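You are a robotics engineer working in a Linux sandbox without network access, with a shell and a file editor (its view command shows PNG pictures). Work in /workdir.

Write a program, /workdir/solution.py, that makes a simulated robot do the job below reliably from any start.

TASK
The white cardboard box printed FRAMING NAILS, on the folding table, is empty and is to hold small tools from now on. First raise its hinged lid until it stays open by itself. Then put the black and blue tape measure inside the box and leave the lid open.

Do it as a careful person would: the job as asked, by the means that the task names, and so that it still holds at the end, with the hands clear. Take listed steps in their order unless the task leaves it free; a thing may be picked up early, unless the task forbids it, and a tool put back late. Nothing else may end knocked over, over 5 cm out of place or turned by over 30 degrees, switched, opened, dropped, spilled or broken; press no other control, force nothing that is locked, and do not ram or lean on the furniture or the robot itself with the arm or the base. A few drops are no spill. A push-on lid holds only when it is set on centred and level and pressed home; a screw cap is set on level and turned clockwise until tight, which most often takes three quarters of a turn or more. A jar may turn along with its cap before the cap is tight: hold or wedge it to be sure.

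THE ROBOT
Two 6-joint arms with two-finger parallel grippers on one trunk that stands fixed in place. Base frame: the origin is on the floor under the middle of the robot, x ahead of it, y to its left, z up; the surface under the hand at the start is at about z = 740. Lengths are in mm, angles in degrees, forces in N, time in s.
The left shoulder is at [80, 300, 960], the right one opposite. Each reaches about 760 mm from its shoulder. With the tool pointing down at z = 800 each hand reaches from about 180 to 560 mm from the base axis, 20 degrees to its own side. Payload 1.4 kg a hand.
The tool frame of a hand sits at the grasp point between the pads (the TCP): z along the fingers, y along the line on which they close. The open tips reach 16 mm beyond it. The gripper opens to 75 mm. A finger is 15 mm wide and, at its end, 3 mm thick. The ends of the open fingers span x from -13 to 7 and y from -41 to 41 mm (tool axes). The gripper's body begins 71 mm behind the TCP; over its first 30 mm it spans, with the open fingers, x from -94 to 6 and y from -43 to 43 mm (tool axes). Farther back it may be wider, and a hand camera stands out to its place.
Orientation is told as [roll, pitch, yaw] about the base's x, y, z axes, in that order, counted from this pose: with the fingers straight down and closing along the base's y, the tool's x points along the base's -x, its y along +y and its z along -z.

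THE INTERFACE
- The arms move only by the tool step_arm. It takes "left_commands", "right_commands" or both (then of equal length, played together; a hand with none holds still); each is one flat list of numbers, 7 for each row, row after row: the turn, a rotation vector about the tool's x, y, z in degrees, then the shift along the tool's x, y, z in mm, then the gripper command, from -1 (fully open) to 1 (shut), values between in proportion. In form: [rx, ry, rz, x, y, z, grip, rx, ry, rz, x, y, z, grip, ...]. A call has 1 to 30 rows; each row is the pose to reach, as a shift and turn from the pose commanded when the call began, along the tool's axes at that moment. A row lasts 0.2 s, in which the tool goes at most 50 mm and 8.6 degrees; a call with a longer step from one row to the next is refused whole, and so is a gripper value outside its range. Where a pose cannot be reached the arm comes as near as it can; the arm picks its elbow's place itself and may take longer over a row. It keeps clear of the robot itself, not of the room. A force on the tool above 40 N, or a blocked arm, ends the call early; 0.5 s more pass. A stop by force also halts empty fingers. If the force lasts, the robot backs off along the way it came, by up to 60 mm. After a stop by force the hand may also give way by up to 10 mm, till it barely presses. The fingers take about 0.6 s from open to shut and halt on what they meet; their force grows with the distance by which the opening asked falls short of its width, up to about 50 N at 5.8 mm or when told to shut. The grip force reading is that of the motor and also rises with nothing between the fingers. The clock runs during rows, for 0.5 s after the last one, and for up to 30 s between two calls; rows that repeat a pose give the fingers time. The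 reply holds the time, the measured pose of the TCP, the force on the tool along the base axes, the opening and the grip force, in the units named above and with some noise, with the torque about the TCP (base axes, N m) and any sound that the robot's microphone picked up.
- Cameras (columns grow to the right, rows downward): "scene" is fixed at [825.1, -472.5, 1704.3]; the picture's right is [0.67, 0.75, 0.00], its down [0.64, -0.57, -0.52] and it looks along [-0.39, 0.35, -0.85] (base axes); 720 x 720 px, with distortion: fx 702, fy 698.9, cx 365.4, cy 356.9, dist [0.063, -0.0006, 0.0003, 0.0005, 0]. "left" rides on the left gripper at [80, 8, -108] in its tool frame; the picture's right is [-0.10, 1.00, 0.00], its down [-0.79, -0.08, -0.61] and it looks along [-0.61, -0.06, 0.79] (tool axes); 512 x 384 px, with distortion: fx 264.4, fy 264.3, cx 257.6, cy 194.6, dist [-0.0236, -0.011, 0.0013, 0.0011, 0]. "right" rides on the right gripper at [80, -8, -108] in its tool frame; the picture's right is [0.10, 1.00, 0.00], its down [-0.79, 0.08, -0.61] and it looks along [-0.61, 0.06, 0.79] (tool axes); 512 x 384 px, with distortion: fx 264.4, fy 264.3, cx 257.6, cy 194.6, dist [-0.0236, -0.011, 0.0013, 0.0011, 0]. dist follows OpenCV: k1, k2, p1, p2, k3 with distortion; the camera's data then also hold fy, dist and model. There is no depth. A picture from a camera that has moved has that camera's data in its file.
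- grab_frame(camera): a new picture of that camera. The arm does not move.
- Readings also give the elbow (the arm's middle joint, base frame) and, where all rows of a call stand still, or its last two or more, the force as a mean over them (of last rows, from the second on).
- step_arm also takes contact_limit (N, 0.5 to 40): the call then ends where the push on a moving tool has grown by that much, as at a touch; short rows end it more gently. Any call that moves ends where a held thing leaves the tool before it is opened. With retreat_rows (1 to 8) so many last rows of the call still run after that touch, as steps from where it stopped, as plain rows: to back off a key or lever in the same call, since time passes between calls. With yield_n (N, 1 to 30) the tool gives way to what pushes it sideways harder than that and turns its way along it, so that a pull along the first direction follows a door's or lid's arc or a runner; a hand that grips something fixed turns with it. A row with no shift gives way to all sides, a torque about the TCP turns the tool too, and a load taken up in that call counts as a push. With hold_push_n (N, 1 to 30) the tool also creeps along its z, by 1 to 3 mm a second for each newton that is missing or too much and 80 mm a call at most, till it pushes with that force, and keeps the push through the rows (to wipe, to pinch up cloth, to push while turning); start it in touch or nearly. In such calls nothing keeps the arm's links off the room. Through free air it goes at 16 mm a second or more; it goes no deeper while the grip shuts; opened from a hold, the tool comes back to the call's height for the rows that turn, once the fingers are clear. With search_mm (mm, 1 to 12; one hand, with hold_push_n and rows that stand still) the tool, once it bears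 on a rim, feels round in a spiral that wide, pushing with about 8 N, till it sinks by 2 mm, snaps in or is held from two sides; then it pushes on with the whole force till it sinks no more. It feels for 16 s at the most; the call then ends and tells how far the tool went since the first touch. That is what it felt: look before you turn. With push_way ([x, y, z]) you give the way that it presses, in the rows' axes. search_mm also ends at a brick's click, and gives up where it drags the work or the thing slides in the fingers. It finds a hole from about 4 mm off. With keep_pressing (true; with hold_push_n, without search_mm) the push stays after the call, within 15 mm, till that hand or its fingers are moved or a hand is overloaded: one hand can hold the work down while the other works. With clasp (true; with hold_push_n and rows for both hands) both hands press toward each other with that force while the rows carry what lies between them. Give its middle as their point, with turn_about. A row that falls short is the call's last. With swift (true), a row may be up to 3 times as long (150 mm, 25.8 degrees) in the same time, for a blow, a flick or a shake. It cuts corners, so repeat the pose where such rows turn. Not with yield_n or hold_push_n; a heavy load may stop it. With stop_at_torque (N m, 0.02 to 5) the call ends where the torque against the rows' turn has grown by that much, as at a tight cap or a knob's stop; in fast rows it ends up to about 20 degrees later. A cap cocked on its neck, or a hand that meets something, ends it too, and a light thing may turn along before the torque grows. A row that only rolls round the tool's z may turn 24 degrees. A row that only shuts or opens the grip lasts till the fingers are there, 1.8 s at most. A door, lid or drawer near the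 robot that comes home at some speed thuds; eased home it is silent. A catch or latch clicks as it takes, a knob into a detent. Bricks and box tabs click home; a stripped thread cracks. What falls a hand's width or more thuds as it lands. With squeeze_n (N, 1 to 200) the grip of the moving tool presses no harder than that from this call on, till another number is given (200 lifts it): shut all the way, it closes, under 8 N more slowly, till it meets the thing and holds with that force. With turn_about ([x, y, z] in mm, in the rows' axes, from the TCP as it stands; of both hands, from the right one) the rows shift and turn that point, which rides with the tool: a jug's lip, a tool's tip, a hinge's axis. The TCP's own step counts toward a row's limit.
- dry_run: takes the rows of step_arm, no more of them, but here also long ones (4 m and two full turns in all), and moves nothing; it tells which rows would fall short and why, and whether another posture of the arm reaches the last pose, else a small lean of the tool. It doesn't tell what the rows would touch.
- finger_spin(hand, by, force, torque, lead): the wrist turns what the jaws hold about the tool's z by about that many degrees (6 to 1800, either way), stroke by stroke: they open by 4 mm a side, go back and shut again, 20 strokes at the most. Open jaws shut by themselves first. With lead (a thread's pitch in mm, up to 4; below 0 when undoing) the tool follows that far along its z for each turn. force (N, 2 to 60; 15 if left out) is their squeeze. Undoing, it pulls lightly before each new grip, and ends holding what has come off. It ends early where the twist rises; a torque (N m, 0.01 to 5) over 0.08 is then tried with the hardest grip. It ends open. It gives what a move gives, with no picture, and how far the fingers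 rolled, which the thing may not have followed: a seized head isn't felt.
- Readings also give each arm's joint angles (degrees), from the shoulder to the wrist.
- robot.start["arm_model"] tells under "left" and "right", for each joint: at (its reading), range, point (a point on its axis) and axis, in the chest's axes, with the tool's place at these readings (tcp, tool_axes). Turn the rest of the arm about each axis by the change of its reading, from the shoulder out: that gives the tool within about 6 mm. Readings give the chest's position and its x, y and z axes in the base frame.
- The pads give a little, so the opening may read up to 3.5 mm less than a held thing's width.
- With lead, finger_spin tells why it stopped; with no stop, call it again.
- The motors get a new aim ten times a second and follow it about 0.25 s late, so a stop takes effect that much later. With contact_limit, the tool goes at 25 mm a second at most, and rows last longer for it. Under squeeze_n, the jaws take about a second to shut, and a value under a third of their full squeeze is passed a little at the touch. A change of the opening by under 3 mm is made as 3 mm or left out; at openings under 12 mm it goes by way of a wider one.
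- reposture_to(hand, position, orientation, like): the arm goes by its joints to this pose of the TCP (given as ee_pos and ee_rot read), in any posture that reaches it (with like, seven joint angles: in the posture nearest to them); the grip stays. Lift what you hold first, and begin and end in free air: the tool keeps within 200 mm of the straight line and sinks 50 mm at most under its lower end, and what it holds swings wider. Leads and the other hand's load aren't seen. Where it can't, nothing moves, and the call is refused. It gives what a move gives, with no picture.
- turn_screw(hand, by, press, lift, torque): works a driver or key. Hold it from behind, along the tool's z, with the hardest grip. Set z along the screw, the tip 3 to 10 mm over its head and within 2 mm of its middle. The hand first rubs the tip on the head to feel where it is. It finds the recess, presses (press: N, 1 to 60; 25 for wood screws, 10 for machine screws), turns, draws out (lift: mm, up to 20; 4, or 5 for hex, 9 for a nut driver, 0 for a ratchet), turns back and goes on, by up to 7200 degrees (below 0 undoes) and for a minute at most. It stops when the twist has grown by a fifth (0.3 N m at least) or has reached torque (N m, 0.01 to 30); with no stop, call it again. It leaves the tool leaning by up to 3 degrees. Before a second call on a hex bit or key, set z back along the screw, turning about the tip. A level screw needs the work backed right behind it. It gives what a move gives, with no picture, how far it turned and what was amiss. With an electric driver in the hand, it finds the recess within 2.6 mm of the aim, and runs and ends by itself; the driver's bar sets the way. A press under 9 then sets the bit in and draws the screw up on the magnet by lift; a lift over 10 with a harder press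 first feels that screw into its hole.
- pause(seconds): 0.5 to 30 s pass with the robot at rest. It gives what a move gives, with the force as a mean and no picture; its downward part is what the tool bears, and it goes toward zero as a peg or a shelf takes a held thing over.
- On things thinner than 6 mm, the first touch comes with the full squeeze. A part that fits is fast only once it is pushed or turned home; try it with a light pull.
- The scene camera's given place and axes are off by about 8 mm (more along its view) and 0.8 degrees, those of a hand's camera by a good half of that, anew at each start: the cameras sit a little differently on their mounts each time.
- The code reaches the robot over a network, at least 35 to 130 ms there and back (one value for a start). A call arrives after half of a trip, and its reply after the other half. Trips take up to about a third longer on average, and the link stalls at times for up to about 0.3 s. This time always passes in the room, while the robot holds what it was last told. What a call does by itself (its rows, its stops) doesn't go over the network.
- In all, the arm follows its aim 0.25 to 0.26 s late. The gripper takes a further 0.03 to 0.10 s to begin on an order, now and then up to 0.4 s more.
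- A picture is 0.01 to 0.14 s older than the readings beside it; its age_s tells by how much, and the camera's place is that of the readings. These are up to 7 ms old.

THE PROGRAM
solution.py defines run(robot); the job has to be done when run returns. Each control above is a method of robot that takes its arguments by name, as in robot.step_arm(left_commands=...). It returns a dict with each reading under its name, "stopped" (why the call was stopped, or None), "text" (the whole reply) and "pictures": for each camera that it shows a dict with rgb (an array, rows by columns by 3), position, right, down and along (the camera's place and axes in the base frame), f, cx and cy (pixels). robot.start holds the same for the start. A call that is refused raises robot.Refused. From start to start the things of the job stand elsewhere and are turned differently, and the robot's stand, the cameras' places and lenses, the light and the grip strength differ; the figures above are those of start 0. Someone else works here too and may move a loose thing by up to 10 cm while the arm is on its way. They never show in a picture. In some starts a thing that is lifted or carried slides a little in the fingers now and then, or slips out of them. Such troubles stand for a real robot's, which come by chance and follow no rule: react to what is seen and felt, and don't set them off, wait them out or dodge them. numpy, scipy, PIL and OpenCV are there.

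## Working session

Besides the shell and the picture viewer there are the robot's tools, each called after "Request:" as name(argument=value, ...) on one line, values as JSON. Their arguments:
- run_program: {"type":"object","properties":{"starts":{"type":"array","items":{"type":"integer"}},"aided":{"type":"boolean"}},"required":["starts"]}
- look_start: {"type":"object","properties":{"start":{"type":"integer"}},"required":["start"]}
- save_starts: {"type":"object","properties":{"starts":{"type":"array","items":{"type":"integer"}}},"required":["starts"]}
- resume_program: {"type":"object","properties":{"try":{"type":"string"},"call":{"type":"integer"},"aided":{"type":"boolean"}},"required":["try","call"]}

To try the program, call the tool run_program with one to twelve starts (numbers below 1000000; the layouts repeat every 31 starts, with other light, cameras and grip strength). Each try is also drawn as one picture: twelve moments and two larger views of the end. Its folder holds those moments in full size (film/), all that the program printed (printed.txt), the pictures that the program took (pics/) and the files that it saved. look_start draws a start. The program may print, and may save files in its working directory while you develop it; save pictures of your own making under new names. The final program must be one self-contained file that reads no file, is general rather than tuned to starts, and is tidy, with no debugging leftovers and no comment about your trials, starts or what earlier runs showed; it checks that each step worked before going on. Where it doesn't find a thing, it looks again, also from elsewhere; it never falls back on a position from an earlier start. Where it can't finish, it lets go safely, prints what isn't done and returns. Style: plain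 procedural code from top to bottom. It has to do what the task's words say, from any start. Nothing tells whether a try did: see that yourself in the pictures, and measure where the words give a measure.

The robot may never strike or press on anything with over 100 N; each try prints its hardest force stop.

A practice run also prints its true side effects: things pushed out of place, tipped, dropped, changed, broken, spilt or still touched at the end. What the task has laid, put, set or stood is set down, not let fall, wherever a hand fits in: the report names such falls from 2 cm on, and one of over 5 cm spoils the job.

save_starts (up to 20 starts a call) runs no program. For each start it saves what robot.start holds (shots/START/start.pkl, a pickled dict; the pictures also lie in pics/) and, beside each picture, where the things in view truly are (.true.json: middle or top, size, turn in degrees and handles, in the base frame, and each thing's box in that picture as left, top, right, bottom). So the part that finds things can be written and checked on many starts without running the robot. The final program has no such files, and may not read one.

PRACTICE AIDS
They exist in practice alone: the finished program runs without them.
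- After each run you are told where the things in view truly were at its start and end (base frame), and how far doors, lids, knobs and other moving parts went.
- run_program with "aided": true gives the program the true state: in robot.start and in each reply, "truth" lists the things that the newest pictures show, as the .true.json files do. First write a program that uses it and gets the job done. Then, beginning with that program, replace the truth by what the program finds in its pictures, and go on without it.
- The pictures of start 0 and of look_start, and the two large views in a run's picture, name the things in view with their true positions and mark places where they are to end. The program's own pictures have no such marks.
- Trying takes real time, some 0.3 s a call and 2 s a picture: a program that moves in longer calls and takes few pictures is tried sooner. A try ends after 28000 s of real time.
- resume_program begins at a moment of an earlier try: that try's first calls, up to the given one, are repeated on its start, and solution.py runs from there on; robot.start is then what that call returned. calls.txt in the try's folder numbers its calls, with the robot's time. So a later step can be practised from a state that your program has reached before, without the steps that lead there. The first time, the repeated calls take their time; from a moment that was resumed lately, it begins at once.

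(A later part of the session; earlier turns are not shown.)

View /workdir/dev/sheet0.png

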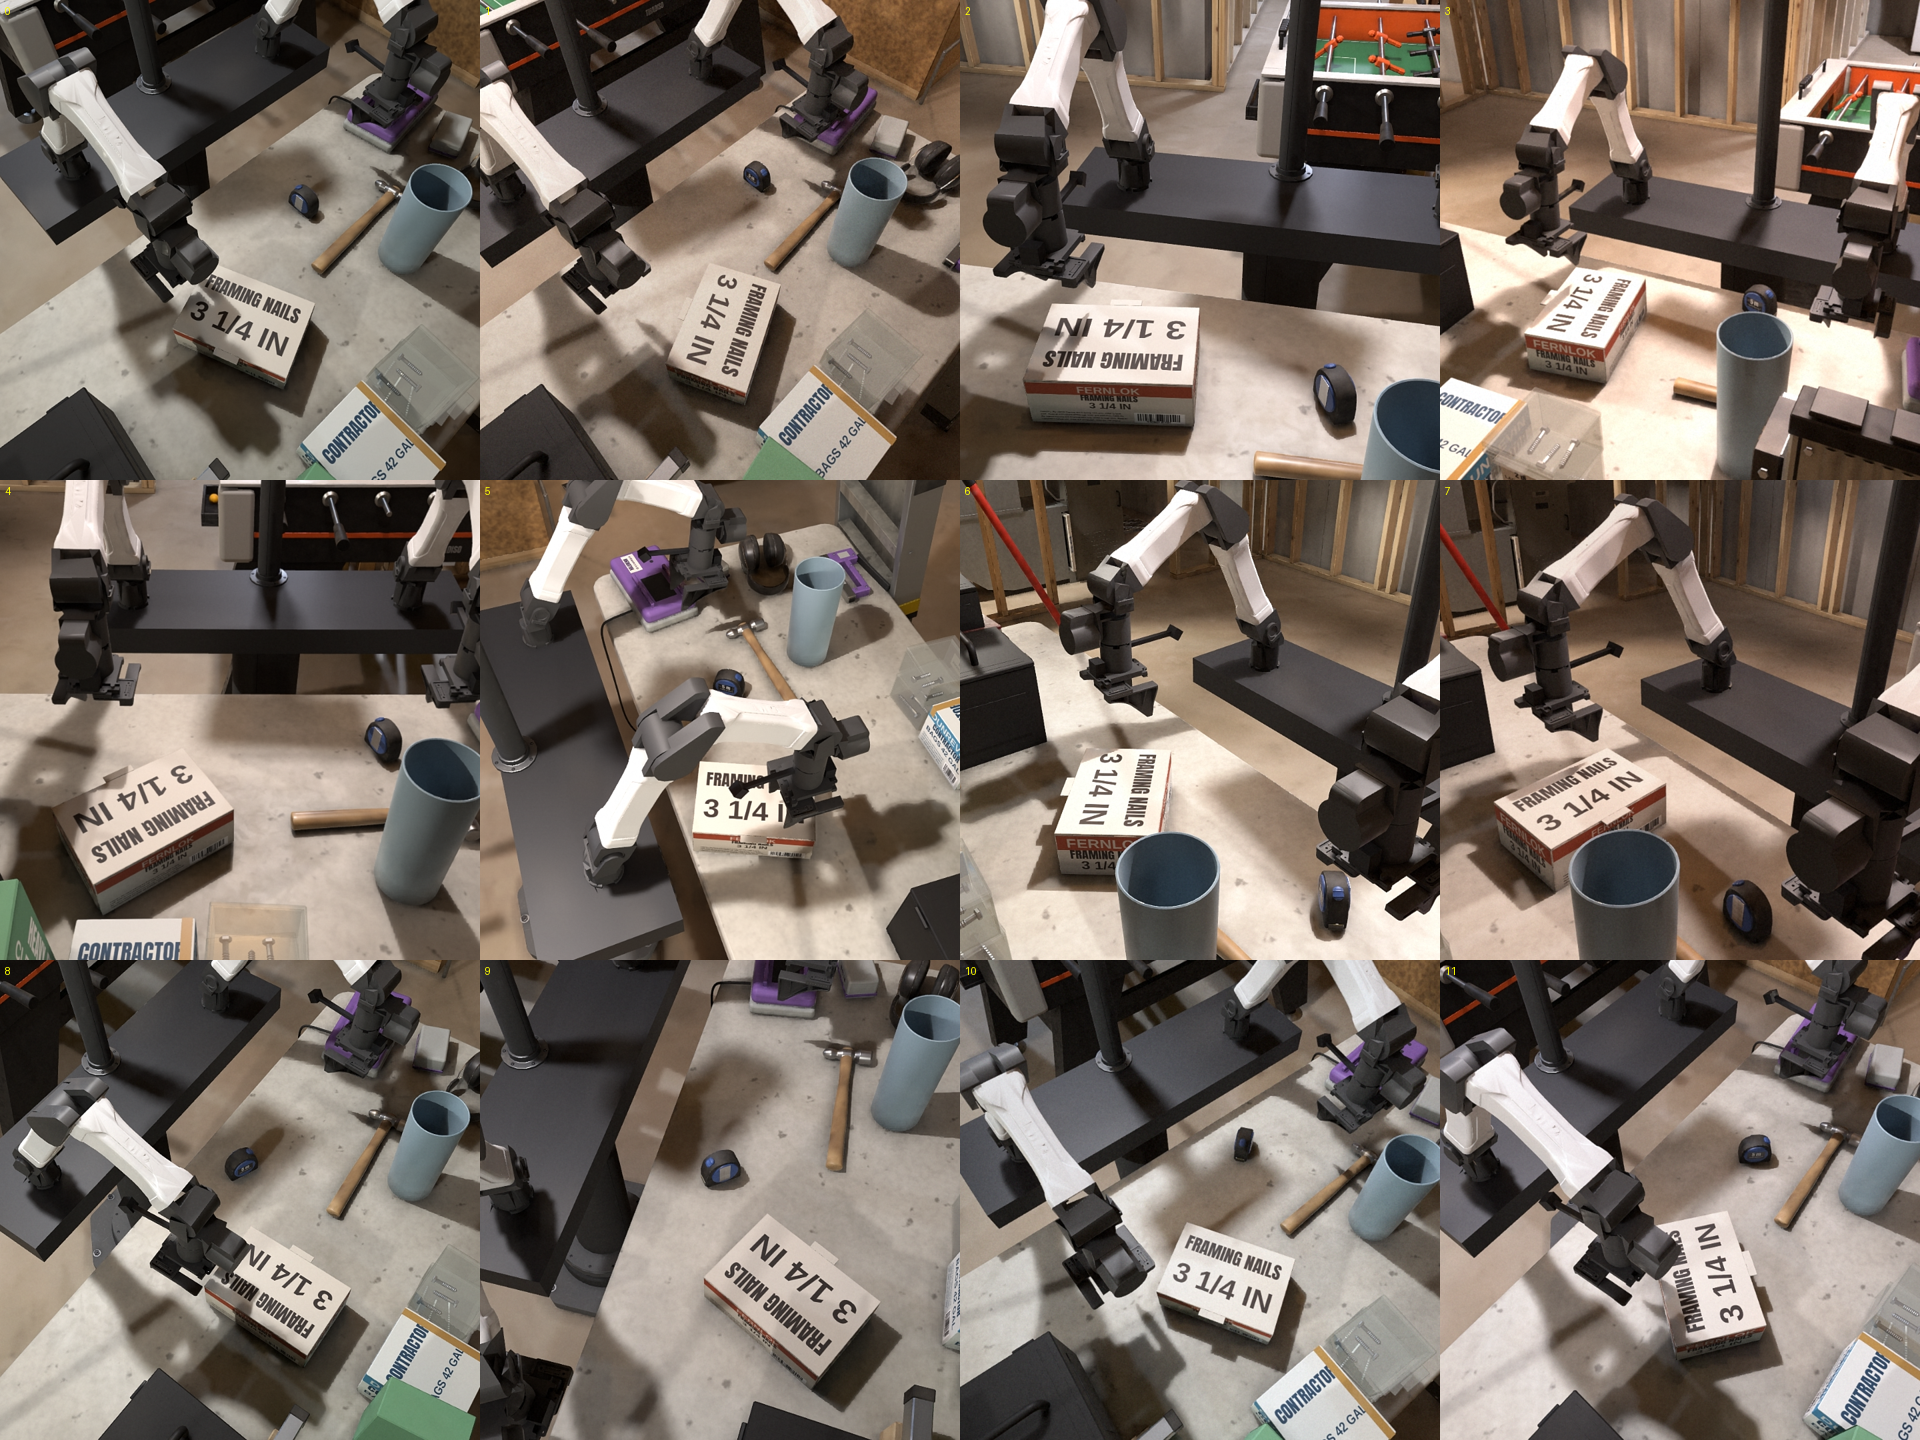

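View /workdir/dev/sheet1.png

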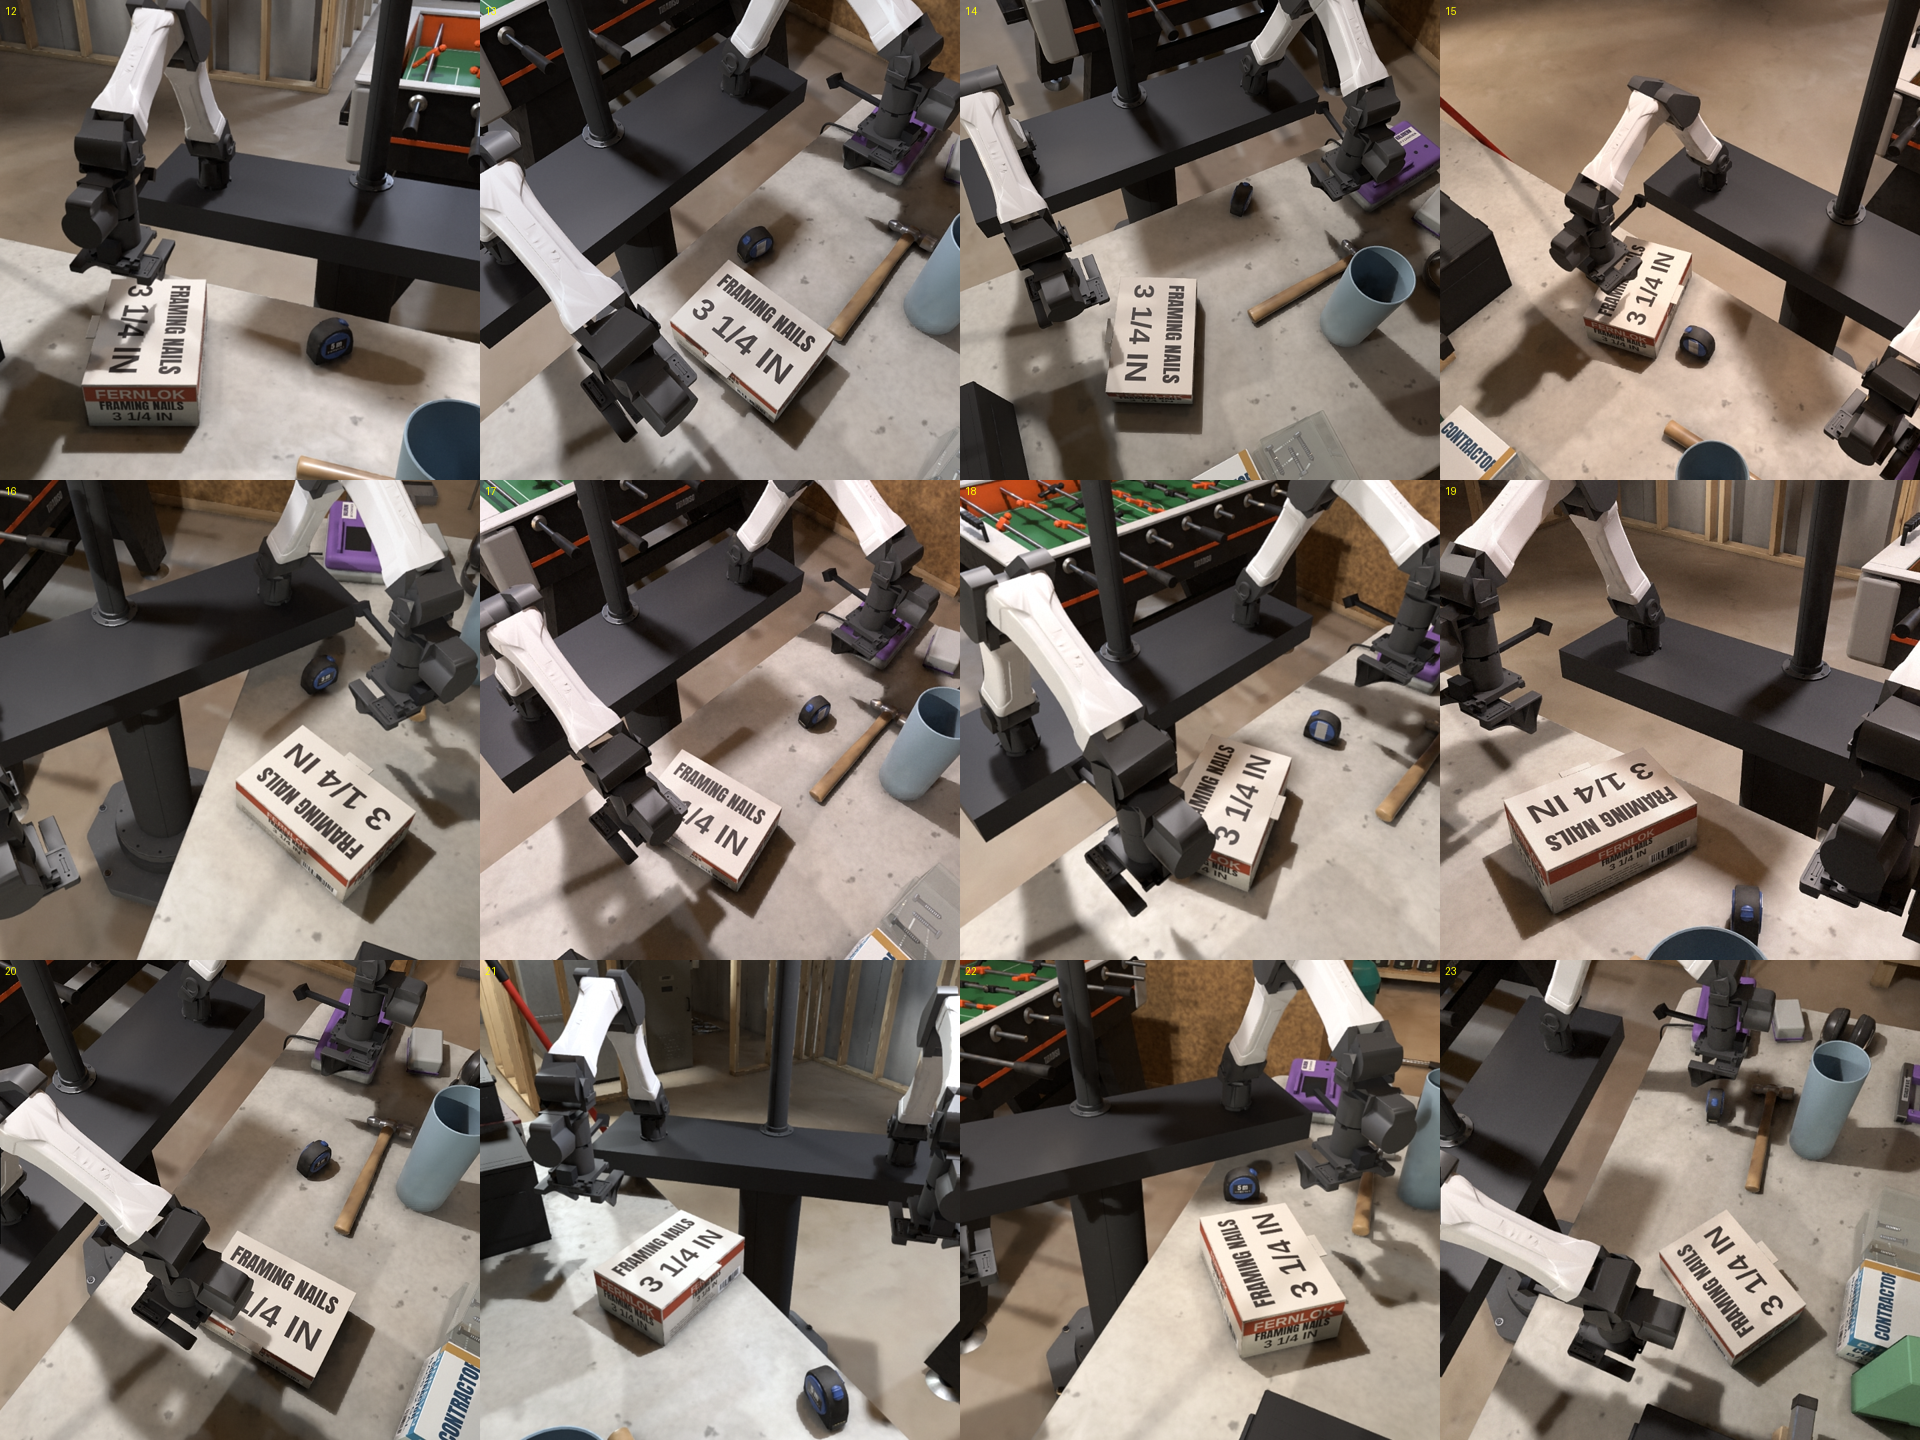

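View /workdir/dev/sheet2.png

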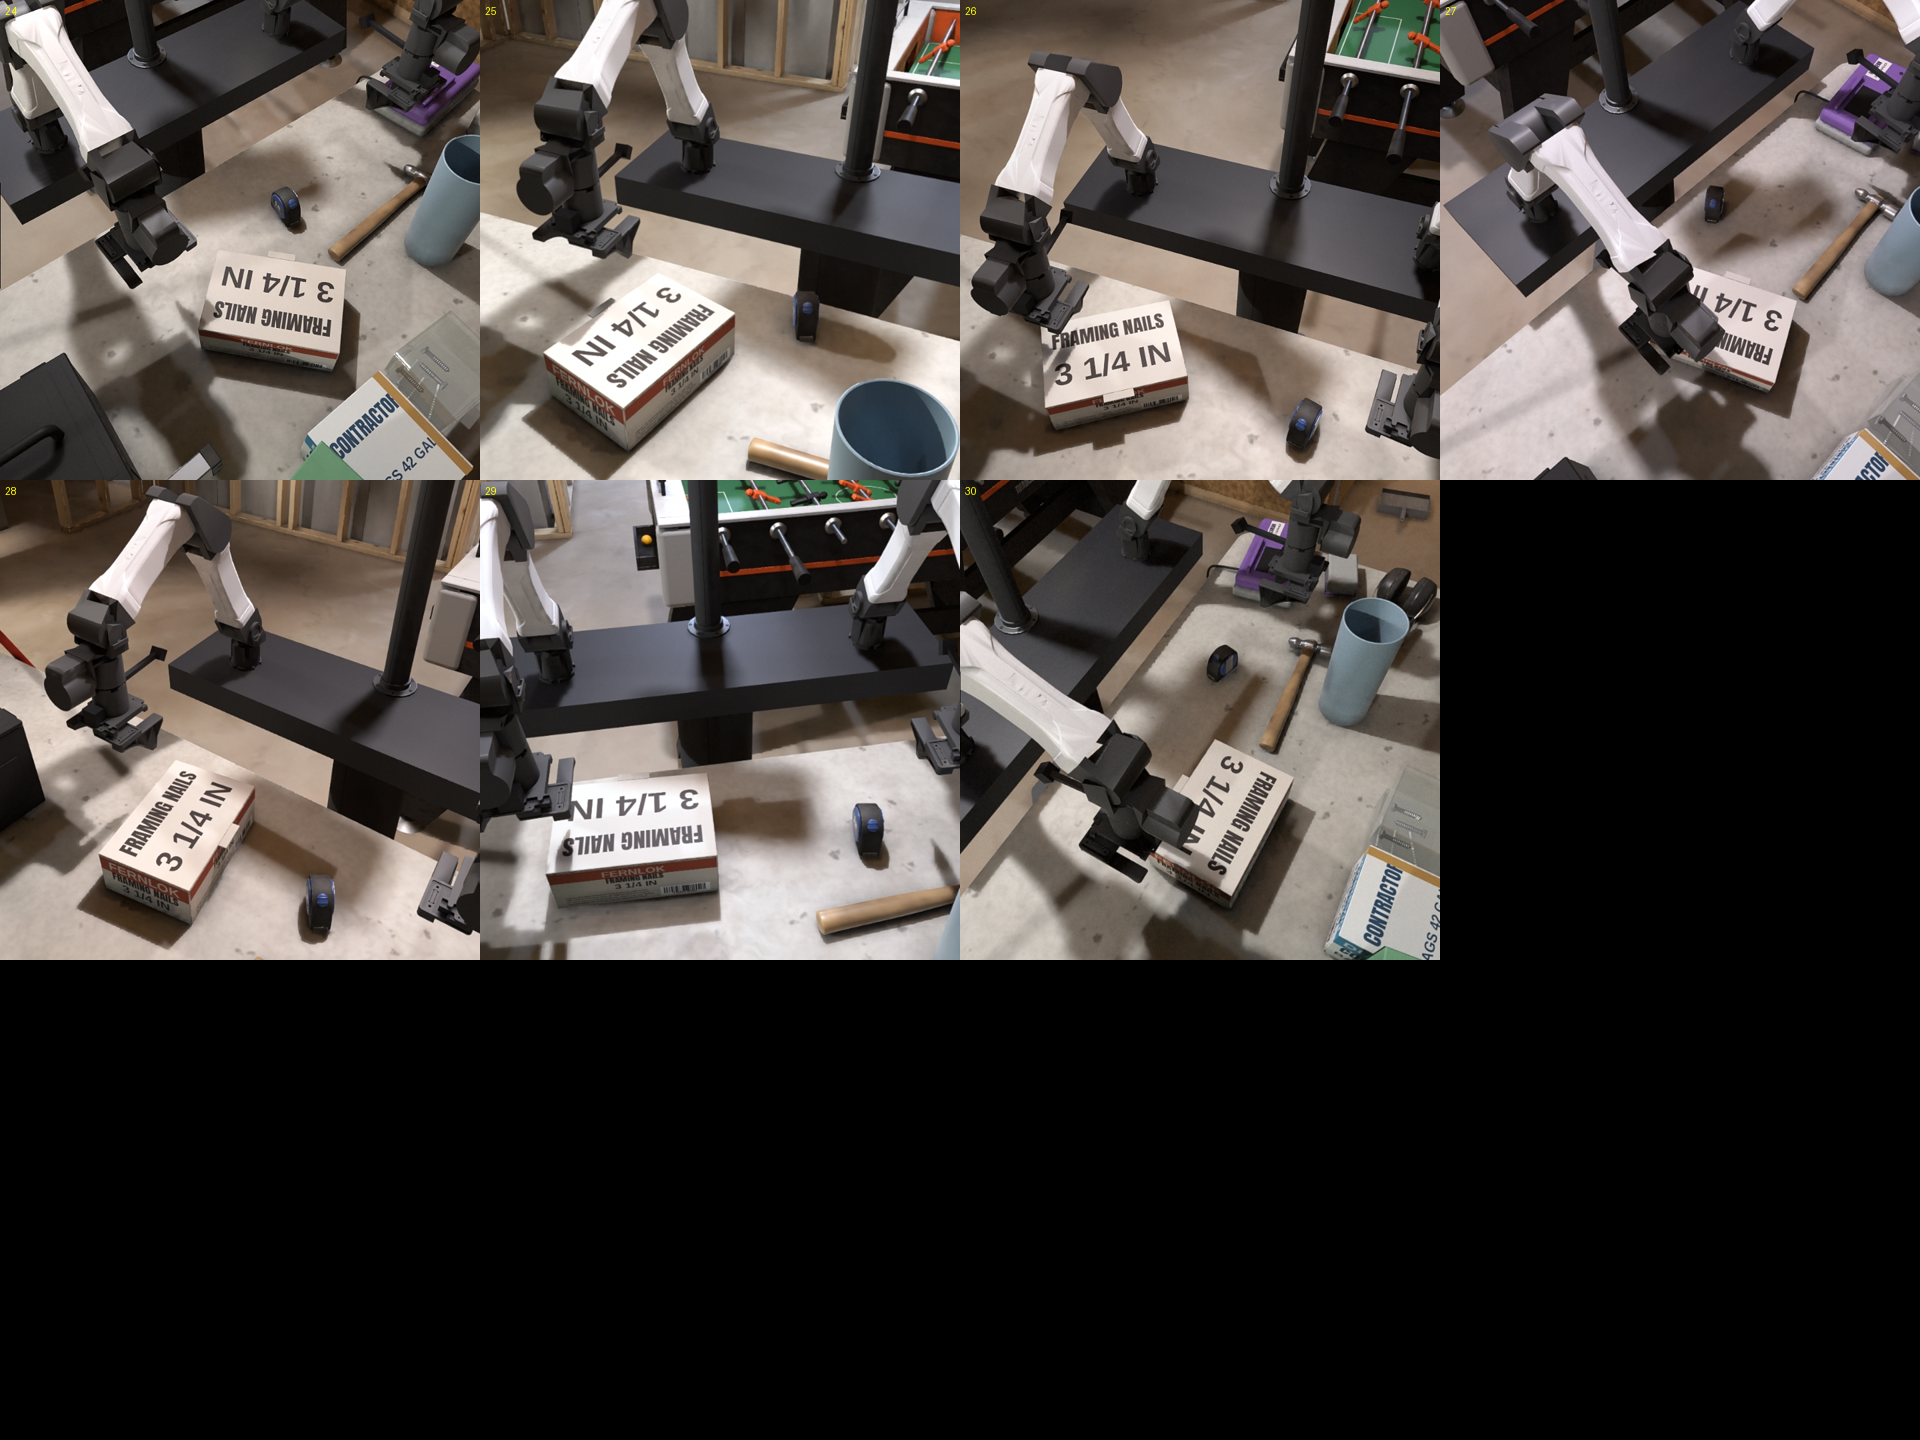

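```bash
cd /workdir; cat > dev/common.py <<'E'
import pickle, json, numpy as np, cv2
from PIL import Image, ImageDraw
def load(s):
    d=pickle.load(open(f'/workdir/shots/{s}/start.pkl','rb'))
    th={}
    for c in ['scene','left','right']:
        for t in json.load(open(f'/workdir/shots/{s}/pics/000_{c}.true.json'))['things']:
            th.setdefault(t['name'],t)
    return d,th
def sheet(ims,cols,path,size=None,labels=None):
    ims=[Image.fromarray(i) if isinstance(i,np.ndarray) else i for i in ims]
    if size: ims=[i.resize(size,Image.LANCZOS) for i in ims]
    w=max(i.size[0] for i in ims);h=max(i.size[1] for i in ims)
    rows=(len(ims)+cols-1)//cols
    W=Image.new('RGB',(w*cols,h*rows))
    for k,i in enumerate(ims):
        i=i.convert('RGB')
        if labels: ImageDraw.Draw(i).text((4,4),str(labels[k]),fill=(255,255,0))
        W.paste(i,((k%cols)*w,(k//cols)*h))
    W.save(path)
E
cat > dev/z.py <<'E'
from common import *
ims=[]
for s in [2,28,21,26,25,22]:
    d,th=load(s)
    b=th['framing nail box lid']['box']
    cx,cy=(b[0]+b[2])//2,(b[1]+b[3])//2+20
    ims.append(Image.fromarray(d['pictures']['scene']['rgb']).crop((cx-160,cy-160,cx+160,cy+160)))
sheet(ims,3,'/workdir/dev/z.png',(600,600))
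E
cd dev; python3 z.py; python3 - <<'E'
from common import *
for s in [0,3,5,9,16,21,22]:
    d,th=load(s)
    print(s)
    for n,t in th.items():
        if 'size' in t and 'screw' != n[-5:]: print('   ',n,t['centre'],t['size'],t['yaw'],t['foot_top_z'])
E
```

```text
0
    tape measure [433.0, 71.0, 773.0] [72.0, 32.0, 67.0] -180.0 [740.0, 807.0]
    battery charger [375.0, 470.0, 779.0] [250.0, 150.0, 78.0] 98.0 [740.0, 818.0]
    framing nail box [572.0, -245.0, 782.0] [235.0, 160.0, 85.0] 24.0 [740.0, 825.0]
    hammer [565.0, 120.0, 756.0] [310.0, 106.0, 31.0] 94.0 [740.0, 771.0]
    battery pack [539.0, 503.0, 766.0] [110.0, 72.0, 52.0] 110.0 [740.0, 792.0]
    blue water beaker [675.0, 140.0, 870.0] [110.0, 107.0, 260.0] 90.0 [740.0, 1000.0]
    ear defenders [690.0, 450.0, 781.0] [126.0, 191.0, 82.0] 170.0 [740.0, 822.0]
    black tool case [615.0, -655.0, 832.0] [220.0, 200.0, 185.0] 87.0 [740.0, 925.0]
3
    tape measure [241.0, 88.0, 773.0] [72.0, 32.0, 67.0] 74.0 [740.0, 807.0]
    framing nail box [457.0, -203.0, 782.0] [235.0, 160.0, 85.0] 8.0 [740.0, 825.0]
    hammer [515.0, 170.0, 756.0] [310.0, 106.0, 31.0] 94.0 [740.0, 771.0]
    blue water beaker [625.0, 190.0, 870.0] [110.0, 107.0, 260.0] 90.0 [740.0, 1000.0]
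    battery charger [325.0, 520.0, 779.0] [250.0, 150.0, 78.0] 98.0 [740.0, 818.0]
    battery pack [489.0, 553.0, 766.0] [110.0, 72.0, 52.0] 110.0 [740.0, 792.0]
    black tool case [565.0, -605.0, 832.0] [220.0, 200.0, 185.0] 87.0 [740.0, 925.0]
    ear defenders [640.0, 500.0, 781.0] [126.0, 191.0, 82.0] 170.0 [740.0, 822.0]
5
    tape measure [448.0, 91.0, 773.0] [72.0, 32.0, 67.0] -37.0 [740.0, 807.0]
    framing nail box [374.0, -246.0, 782.0] [235.0, 160.0, 85.0] -24.0 [740.0, 825.0]
    battery charger [375.0, 470.0, 779.0] [250.0, 150.0, 78.0] 98.0 [740.0, 818.0]
    hammer [565.0, 120.0, 756.0] [310.0, 106.0, 31.0] 94.0 [740.0, 771.0]
    battery pack [539.0, 503.0, 766.0] [110.0, 72.0, 52.0] 110.0 [740.0, 792.0]
    blue water beaker [675.0, 140.0, 870.0] [110.0, 107.0, 260.0] 90.0 [740.0, 1000.0]
    ear defenders [690.0, 450.0, 781.0] [126.0, 191.0, 82.0] 170.0 [740.0, 822.0]
    black tool case [615.0, -655.0, 832.0] [220.0, 200.0, 185.0] 87.0 [740.0, 925.0]
9
    tape measure [367.0, -102.0, 773.0] [72.0, 32.0, 67.0] -143.0 [740.0, 807.0]
    battery charger [375.0, 470.0, 779.0] [250.0, 150.0, 78.0] 98.0 [740.0, 818.0]
    hammer [565.0, 120.0, 756.0] [310.0, 106.0, 31.0] 94.0 [740.0, 771.0]
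    battery pack [539.0, 503.0, 766.0] [110.0, 72.0, 52.0] 110.0 [740.0, 792.0]
    blue water beaker [675.0, 140.0, 870.0] [110.0, 107.0, 260.0] 90.0 [740.0, 1000.0]
    ear defenders [690.0, 450.0, 781.0] [126.0, 191.0, 82.0] 170.0 [740.0, 822.0]
    black tool case [615.0, -655.0, 832.0] [220.0, 200.0, 185.0] 87.0 [740.0, 925.0]
16
    tape measure [224.0, 311.0, 773.0] [72.0, 32.0, 67.0] 93.0 [740.0, 807.0]
    framing nail box [484.0, 138.0, 782.0] [235.0, 160.0, 85.0] -165.0 [740.0, 825.0]
    blue water beaker [343.0, 612.0, 870.0] [110.0, 107.0, 260.0] 135.0 [740.0, 1000.0]
    hammer [279.0, 520.0, 756.0] [310.0, 106.0, 31.0] 139.0 [740.0, 771.0]
    short lag screw tub [651.0, 573.0, 856.0] [115.0, 115.0, 70.0] 132.0 [821.0, 891.0]
    long lag screw tub [651.0, 573.0, 775.0] [115.0, 115.0, 70.0] 139.0 [740.0, 810.0]
    contractor bag box [774.0, 484.0, 800.0] [150.0, 170.0, 120.0] 135.0 [740.0, 860.0]
21
    tape measure [659.0, 164.0, 773.0] [72.0, 32.0, 67.0] 34.0 [740.0, 807.0]
    framing nail box [465.0, -126.0, 782.0] [235.0, 160.0, 85.0] 156.0 [740.0, 825.0]
    black tool case [361.0, -580.0, 832.0] [220.0, 200.0, 185.0] 42.0 [740.0, 925.0]
    spirit level [460.0, -672.0, 854.0] [400.0, 28.0, 50.0] 46.0 [829.0, 879.0]
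    level rest block [456.0, -675.0, 784.0] [330.0, 50.0, 89.0] 46.0 [740.0, 829.0]
22
    tape measure [232.0, 232.0, 773.0] [72.0, 32.0, 67.0] 72.0 [740.0, 807.0]
    framing nail box [482.0, 147.0, 782.0] [235.0, 160.0, 85.0] 172.0 [740.0, 825.0]
    blue water beaker [378.0, 576.0, 870.0] [110.0, 107.0, 260.0] 135.0 [740.0, 1000.0]
    hammer [315.0, 484.0, 756.0] [310.0, 106.0, 31.0] 139.0 [740.0, 771.0]
    short lag screw tub [686.0, 537.0, 856.0] [115.0, 115.0, 70.0] 132.0 [821.0, 891.0]
    long lag screw tub [686.0, 537.0, 775.0] [115.0, 115.0, 70.0] 139.0 [740.0, 810.0]
    contractor bag box [810.0, 449.0, 800.0] [150.0, 170.0, 120.0] 135.0 [740.0, 860.0]
```

View /workdir/dev/z.png

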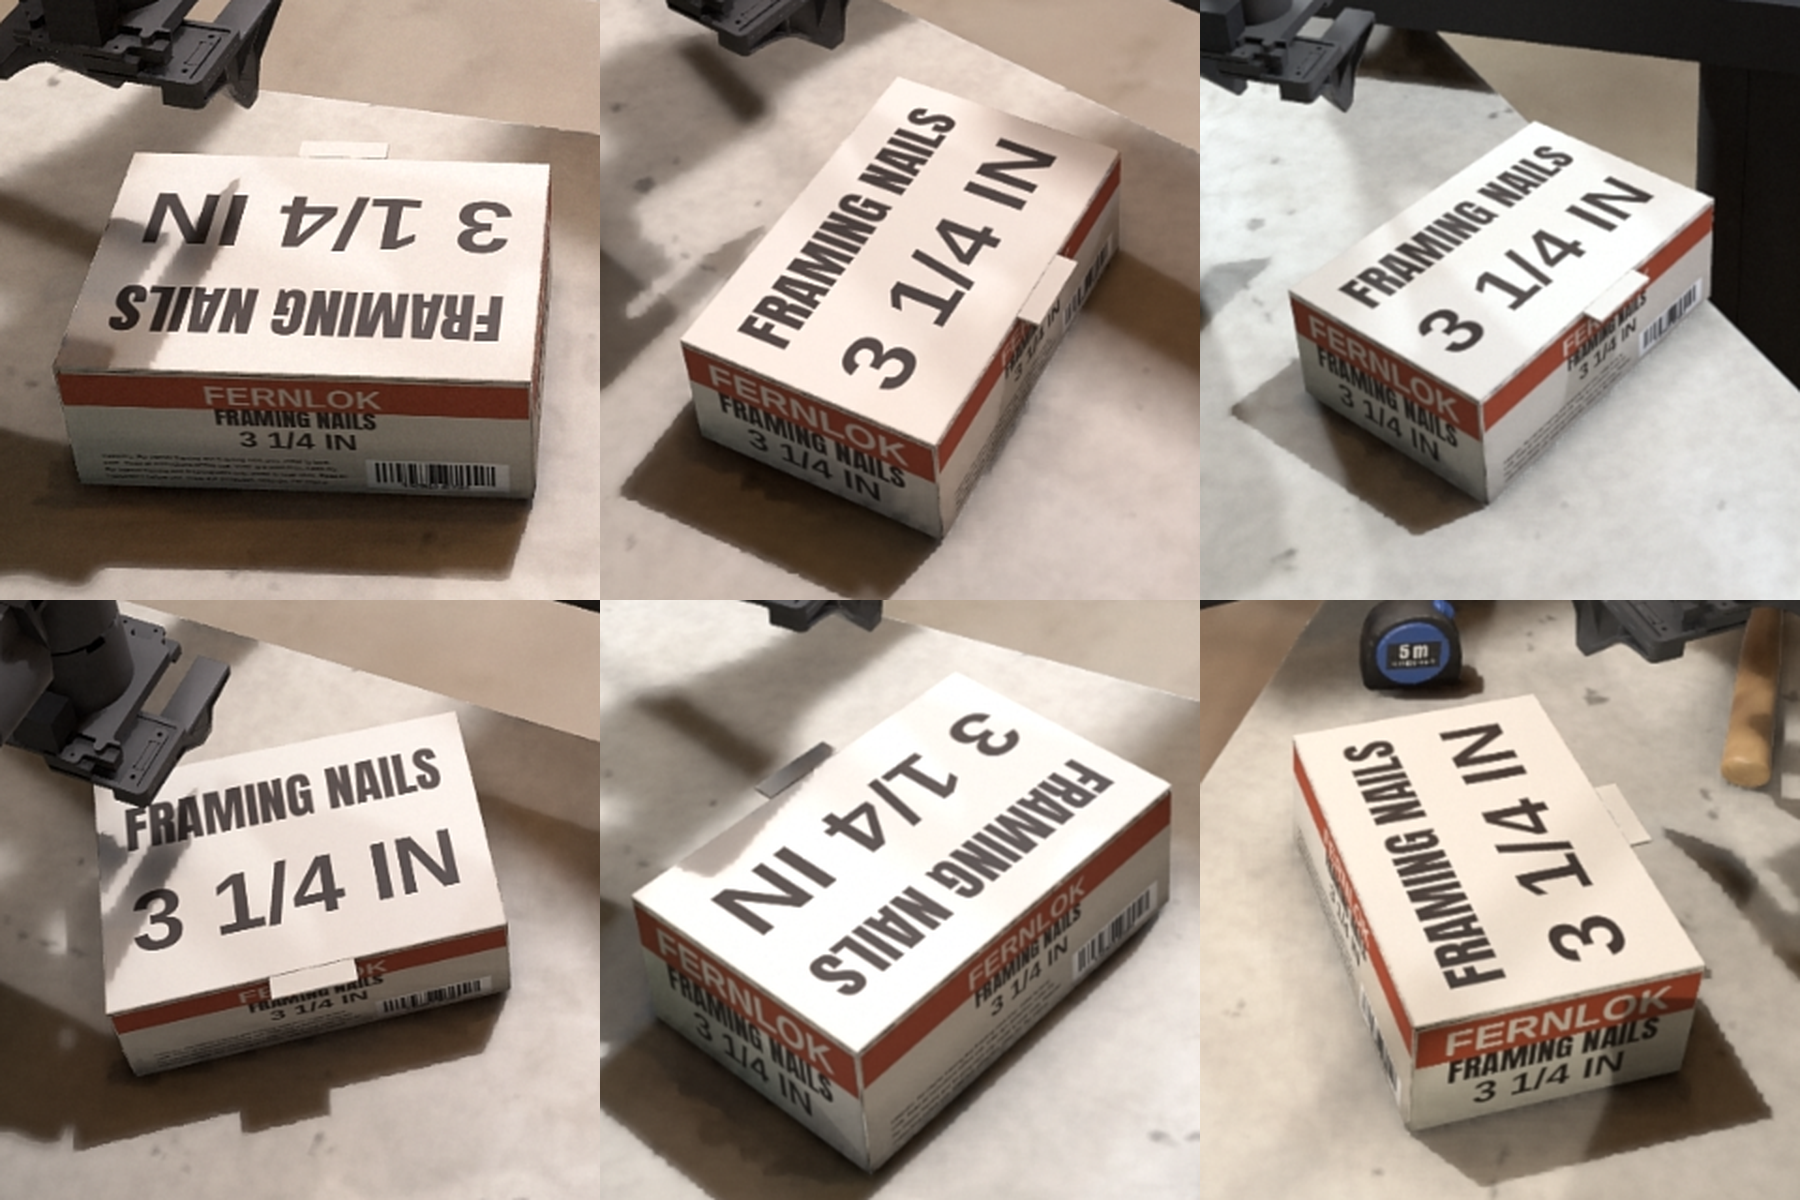

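```bash
cd /workdir/dev; cat > z.py <<'E'
from common import *
ims=[]
d,th=load(2); ims.append(Image.fromarray(d['pictures']['right']['rgb']).resize((768,576),Image.LANCZOS))
d,th=load(16); ims.append(Image.fromarray(d['pictures']['left']['rgb']).resize((768,576),Image.LANCZOS))
d,th=load(6); ims.append(Image.fromarray((255*(d['pictures']['scene']['rgb']/255.)**0.6).astype(np.uint8)).crop((100,130,420,370)).resize((768,576),Image.LANCZOS))
d,th=load(19); ims.append(Image.fromarray((255*(d['pictures']['scene']['rgb']/255.)**0.6).astype(np.uint8)).crop((0,160,320,400)).resize((768,576),Image.LANCZOS))
sheet(ims,2,'/workdir/dev/z.png')
E
python3 z.py
```

```text
(no output)
```

View /workdir/dev/z.png

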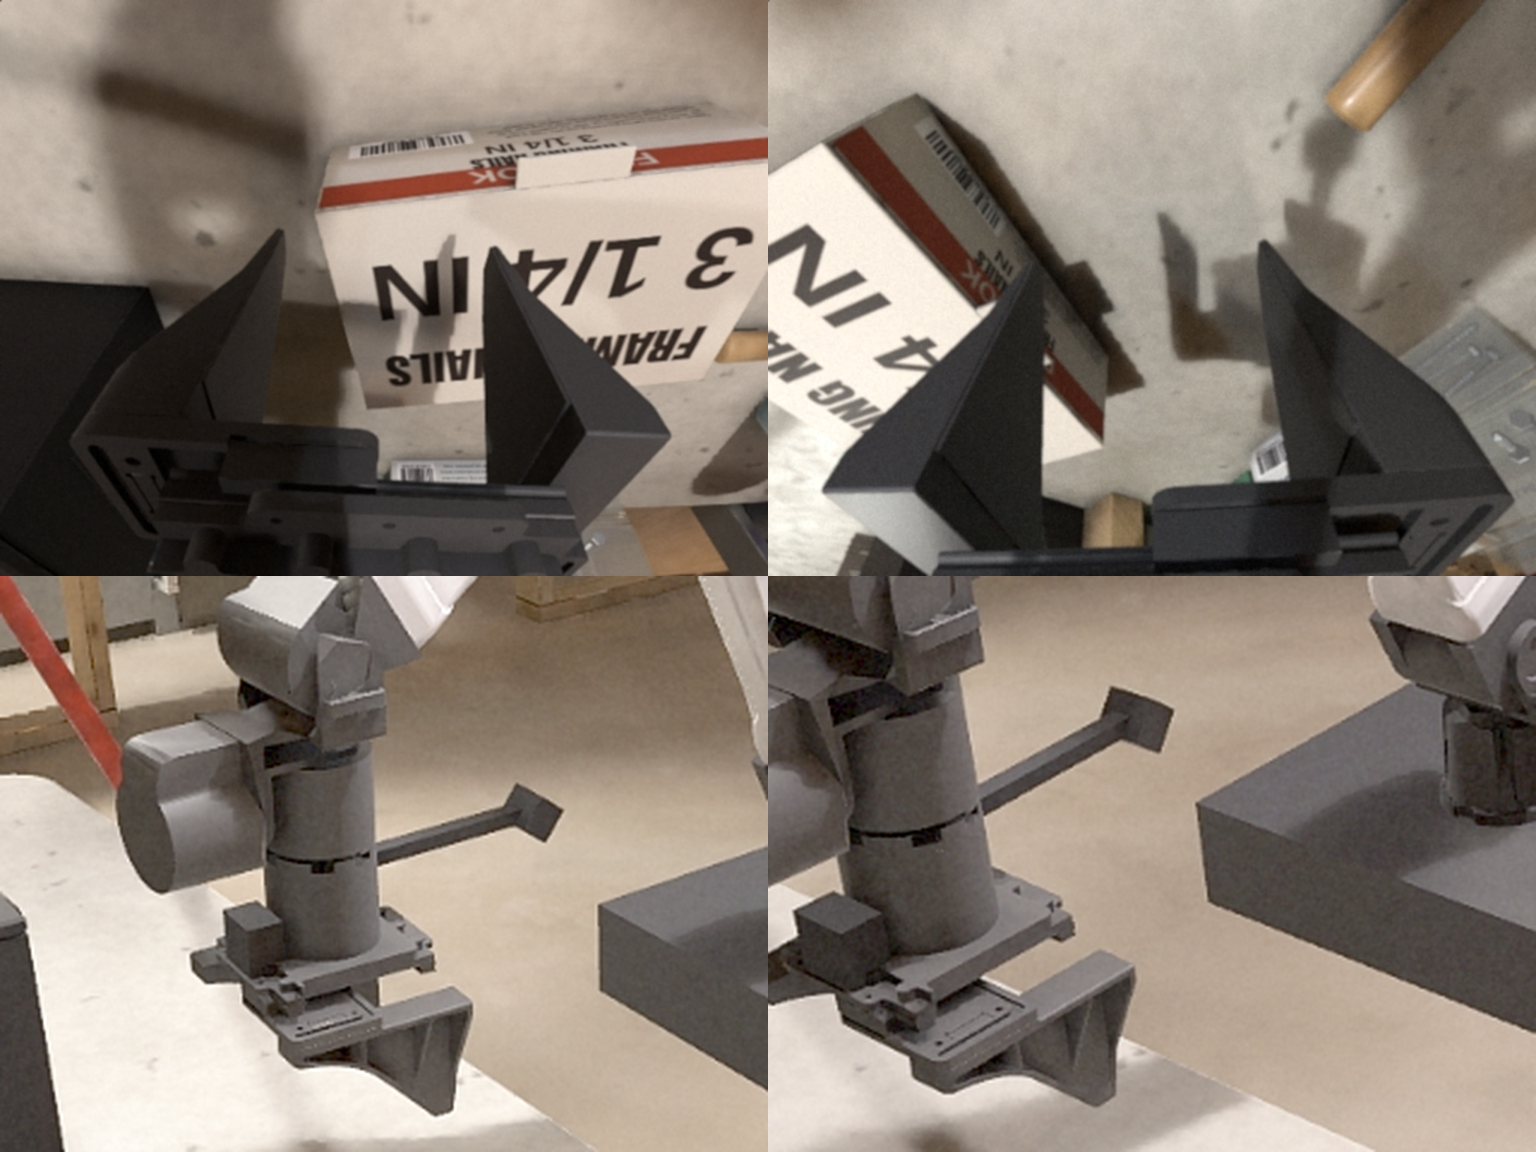

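```bash
cd /workdir/dev; cat > lib0.py <<'E'
import time, pickle
import numpy as np
import cv2
from scipy.spatial.transform import Rotation as Rot

DOWN = np.diag([-1.0, 1.0, -1.0])

def rot(axis, deg):
    axis = np.asarray(axis, float)
    return Rot.from_rotvec(axis / np.linalg.norm(axis) * np.radians(deg)).as_matrix()

def pose_of(r, hand):
    R = Rot.from_euler('xyz', r[hand + '_ee_rot'], degrees=True).as_matrix() @ DOWN
    return np.array(r[hand + '_ee_pos'], float), R

def rpy(R):
    return Rot.from_matrix(R @ DOWN).as_euler('xyz', degrees=True)

def thing(r, name):
    for t in r.get('truth') or []:
        if t['name'] == name:
            return t

class S: pass
st = S()

def rows_to(p0, R0, way, grip, mm=30, deg=7):
    rows = []
    pa, Ra = p0, R0
    for p, R in way:
        rv = Rot.from_matrix(Ra.T @ R).as_rotvec()
        n = max(1, int(np.ceil(max(np.linalg.norm(p - pa) / mm, np.degrees(np.linalg.norm(rv)) / deg))))
        for k in range(1, n + 1):
            rows.append((pa + (p - pa) * k / n, Ra @ Rot.from_rotvec(rv * k / n).as_matrix()))
        pa, Ra = p, R
    return rows

def go(robot, hand, way, grip, mm=30, deg=7, hold=0, **kw):
    p0, R0 = pose_of(st.r, hand)
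    rows = rows_to(p0, R0, way, grip, mm, deg)
    rows += [rows[-1]] * hold
    while rows:
        part, rows = rows[:30], rows[30:]
        flat = []
        for p, R in part:
            flat += list(Rot.from_matrix(R0.T @ R).as_rotvec(degrees=True)) + list(R0.T @ (p - p0)) + [grip]
        st.r = robot.step_arm(**{hand + '_commands': [float(v) for v in flat]}, **kw)
        p0, R0 = part[-1]
        if st.r['stopped']:
            print('STOP', st.r['stopped']); break
    r = st.r
    p, R = pose_of(r, hand)
    l = thing(r, 'framing nail box lid'); b = thing(r, 'framing nail box')
    print(hand, 't', r['time'], 'p', p, 'err', (p - way[-1][0]).round(1), Rot.from_matrix(way[-1][1].T @ R).as_rotvec(degrees=True).round(1), 'F', r[hand + '_force'], 'op', r[hand + '_opening'],
          'lid', l and l['now'], 'box', b and (b['centre'], b['yaw'], b['tilt']), list(r['pictures']))
    return r
E
cat > e1.py <<'E'

def run(robot):
    st.r = robot.start
    l = thing(st.r, 'framing nail box lid')
    piv = np.array(l['pivot']); tab = np.array(l['handles'][0])
    out = tab - piv; out[2] = 0; out /= np.linalg.norm(out)
    up = np.array([0, 0, 1.]); ax = np.cross(out, up)
    yaw = np.degrees(np.arctan2(-out[1], -out[0]))
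    R = rot(ax, -45) @ rot(up, yaw) @ DOWN
    print(R[:, 2], out)
    def at(o, z): return piv + out * o + up * z - R[:, 2] * 16
    go(robot, 'right', [(at(200, 60), R)], 1)
    print(st.r['text']); print(st.r.keys())
    go(robot, 'right', [(at(190, -20), R)], 1)
    go(robot, 'right', [(at(190, -20), R)], 1)
    go(robot, 'right', [(at(163, -20), R)], 1, mm=10)
    go(robot, 'right', [(at(163, -20), R)], 1, mm=10)
    for th in [0, 10, 20, 30, 45, 60, 75, 90, 105, 120]:
        rad = 160 if th == 0 else 150
        go(robot, 'right', [(at(rad * np.cos(np.radians(th)), rad * np.sin(np.radians(th))), R)], 1, mm=10)
    go(robot, 'right', [(at(60, 200), R)], 1)
    robot.pause(seconds=3)
    print(robot.grab_frame(camera='scene')['truth'])
E
cat lib0.py e1.py > ../solution.py
```

```text
(no output)
```

Request:
run_program(starts=[2], aided=true)

```text
start 2: the program ran to its end; ended at 25 s after 18 calls; force stops 0; side effects: none; picture: runs/003_start2/film.png
truly, at the start (base frame, mm): framing nail box lid middle [463.0, -206.0, 826.0], turned to -0.0 degrees (shut 0.0, open 125.0); tape measure middle [447.0, 116.0, 773.0], turned -150.0 degrees; framing nail box middle [465.0, -206.0, 782.0], turned -81.0 degrees; hammer middle [565.0, 170.0, 756.0], turned 94.0 degrees; battery charger middle [375.0, 520.0, 779.0], turned 98.0 degrees; blue water beaker middle [675.0, 190.0, 870.0], turned 90.0 degrees; battery pack middle [539.0, 553.0, 766.0], turned 110.0 degrees; black tool case lid middle [618.0, -605.0, 933.0], turned to -0.0 degrees (shut 0.0, open 115.0); black tool case middle [615.0, -605.0, 832.0], turned 87.0 degrees; ear defenders middle [690.0, 500.0, 781.0], turned 170.0 degrees
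truly, at the end (base frame, mm): framing nail box lid middle [497.0, -201.0, 867.0], turned to 30.3 degrees (shut 0.0, open 125.0); tape measure middle [447.0, 116.0, 773.0], turned -150.0 degrees; hammer middle [565.0, 170.0, 756.0], turned 94.0 degrees; battery charger middle [375.0, 520.0, 779.0], turned 98.0 degrees; framing nail box middle [487.0, -202.0, 782.0], turned -82.0 degrees; blue water beaker middle [675.0, 190.0, 870.0], turned 90.0 degrees; battery pack middle [539.0, 553.0, 766.0], turned 110.0 degrees; ear defenders middle [690.0, 500.0, 781.0], turned 170.0 degrees; two-inch lag screw middle [840.0, -92.0, 831.0], turned 2.0 degrees; black tool case lid middle [618.0, -605.0, 933.0], turned to -0.0 degrees (shut 0.0, open 115.0); short lag screw tub lid middle [869.0, -55.0, 897.0], turned to -0.0 degrees (shut 0.0, open 115.0)
truly, parts that move: framing nail box lid turns from 0 (shut) to 125 (open) degrees: -0 at the start, -0 to 30.3 on the way, 30.3 at the end; black tool case lid turns from 0 (shut) to 115 (open) degrees: -0 at the start, -0 to -0 on the way, -0 at the end; short lag screw tub lid turns from 0 (shut) to 115 (open) degrees: -0 at the start, -0 to -0 on the way, -0 at the end; long lag screw tub lid turns from 0 (shut) to 115 (open) degrees: -0 at the start, -0 to -0 on the way, -0 at the end
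532.9 -195.3  987.6] err [0.1 0.5 1.3] [-0.4  0.1  0.1] F [-6.1, -1.1, -2.4] op 0.0 lid 30.3 box ([487.0, -202.0, 782.0], -82.0, 0) []
right t 18.4 p [ 570.5 -188.2  981.5] err [-0.7  1.5  0.3] [-0.2  0.2 -0.1] F [-5.0, -1.0, -1.4] op 0.0 lid 30.3 box ([487.0, -202.0, 782.0], -82.0, 0) []
right t 19.9 p [ 606.5 -185.1  966.9] err [-0.4 -1.   0.7] [ 0.1 -0.3 -0.2] F [-6.8, -1.3, -1.4] op 0.0 lid 30.3 box ([487.0, -202.0, 782.0], -82.0, 0) []
right t 21.6 p [ 480.  -205.5 1034.7] err [ 6.5 -0.5 -1.6] [-0.2 -0.3 -0.4] F [6.1, 0.6, 2.8] op 0.0 lid 30.3 box ([487.0, -202.0, 782.0], -82.0, 0) []
[{'name': 'framing nail box lid', 'centre': [497.0, -201.0, 867.0], 'handles': [[423.0, -212.0, 911.0]], 'moves': 'turns', 'axis': [-0.15, 0.99, 0.0], 'pivot': [566.0, -191.0, 825.0], 'now': 30.3, 'shut_open': [0.0, 125.0]}, {'name': 'tape measure', 'centre': [447.0, 116.0, 773.0], 'size': [72.0, 32.0, 67.0], 'yaw': -150.0, 'tilt': 1, 'foot_top_z': [740.0, 807.0]}, {'name': 'hammer', 'centre': [565.0, 170.0, 756.0], 'size': [310.0, 106.0, 31.0], 'yaw': 94.0, 'tilt': 0, 'foot_top_z': [740.0, 771.0], 'handles': [[570.0, 100.0, 753.0]]}, {'name': 'battery charger', 'centre': [375.0, 520.0, 779.0], 'size': [250.0, 150.0, 78.0], 'yaw': 98.0, 'tilt': 0, 'foot_top_z': [740.0, 818.0]}, {'name': 'framing nail box', 'centre': [487.0, -202.0, 782.0], 'size': [235.0, 160.0, 85.0], 'yaw': -82.0, 'tilt': 0, 'foot_top_z': [740.0, 825.0]}, {'name': 'blue water beaker', 'centre': [675.0, 190.0, 870.0], 'size': [110.0, 107.0, 260.0], 'yaw': 90.0, 'tilt': 0, 'foot_top_z': [740.0, 1000.0]}, {'name': 'battery pack', 'centre': [539.0, 553.0, 766.0], 'size': [110.0, 72.0, 52.0], 'yaw': 110.0, 'tilt': 0, 'foot_top_z': [740.0, 792.0]}, {'name': 'ear defenders', 'centre': [690.0, 500.0, 781.0], 'size': [126.0,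 191.0, 82.0], 'yaw': 170.0, 'tilt': 0, 'foot_top_z': [740.0, 822.0], 'handles': [[674.0, 412.0, 757.0]]}, {'name': 'two-inch lag screw', 'centre': [840.0, -92.0, 831.0], 'size': [47.0, 17.0, 15.0], 'yaw': 2.0, 'tilt': 1, 'foot_top_z': [824.0, 839.0]}, {'name': 'black tool case lid', 'centre': [618.0, -605.0, 933.0], 'handles': [[729.0, -611.0, 931.0]], 'moves': 'turns', 'axis': [-0.05, -1.0, 0.0], 'pivot': [513.0, -600.0, 928.0], 'now': -0.0, 'shut_open': [0.0, 115.0]}, {'name': 'short lag screw tub lid', 'centre': [869.0, -55.0, 897.0], 'handles': [[936.0, -59.0, 897.0]], 'moves': 'turns', 'axis': [-0.05, -1.0, 0.0], 'pivot': [806.0, -52.0, 894.0], 'now': -0.0, 'shut_open': [0.0, 115.0]}]
```

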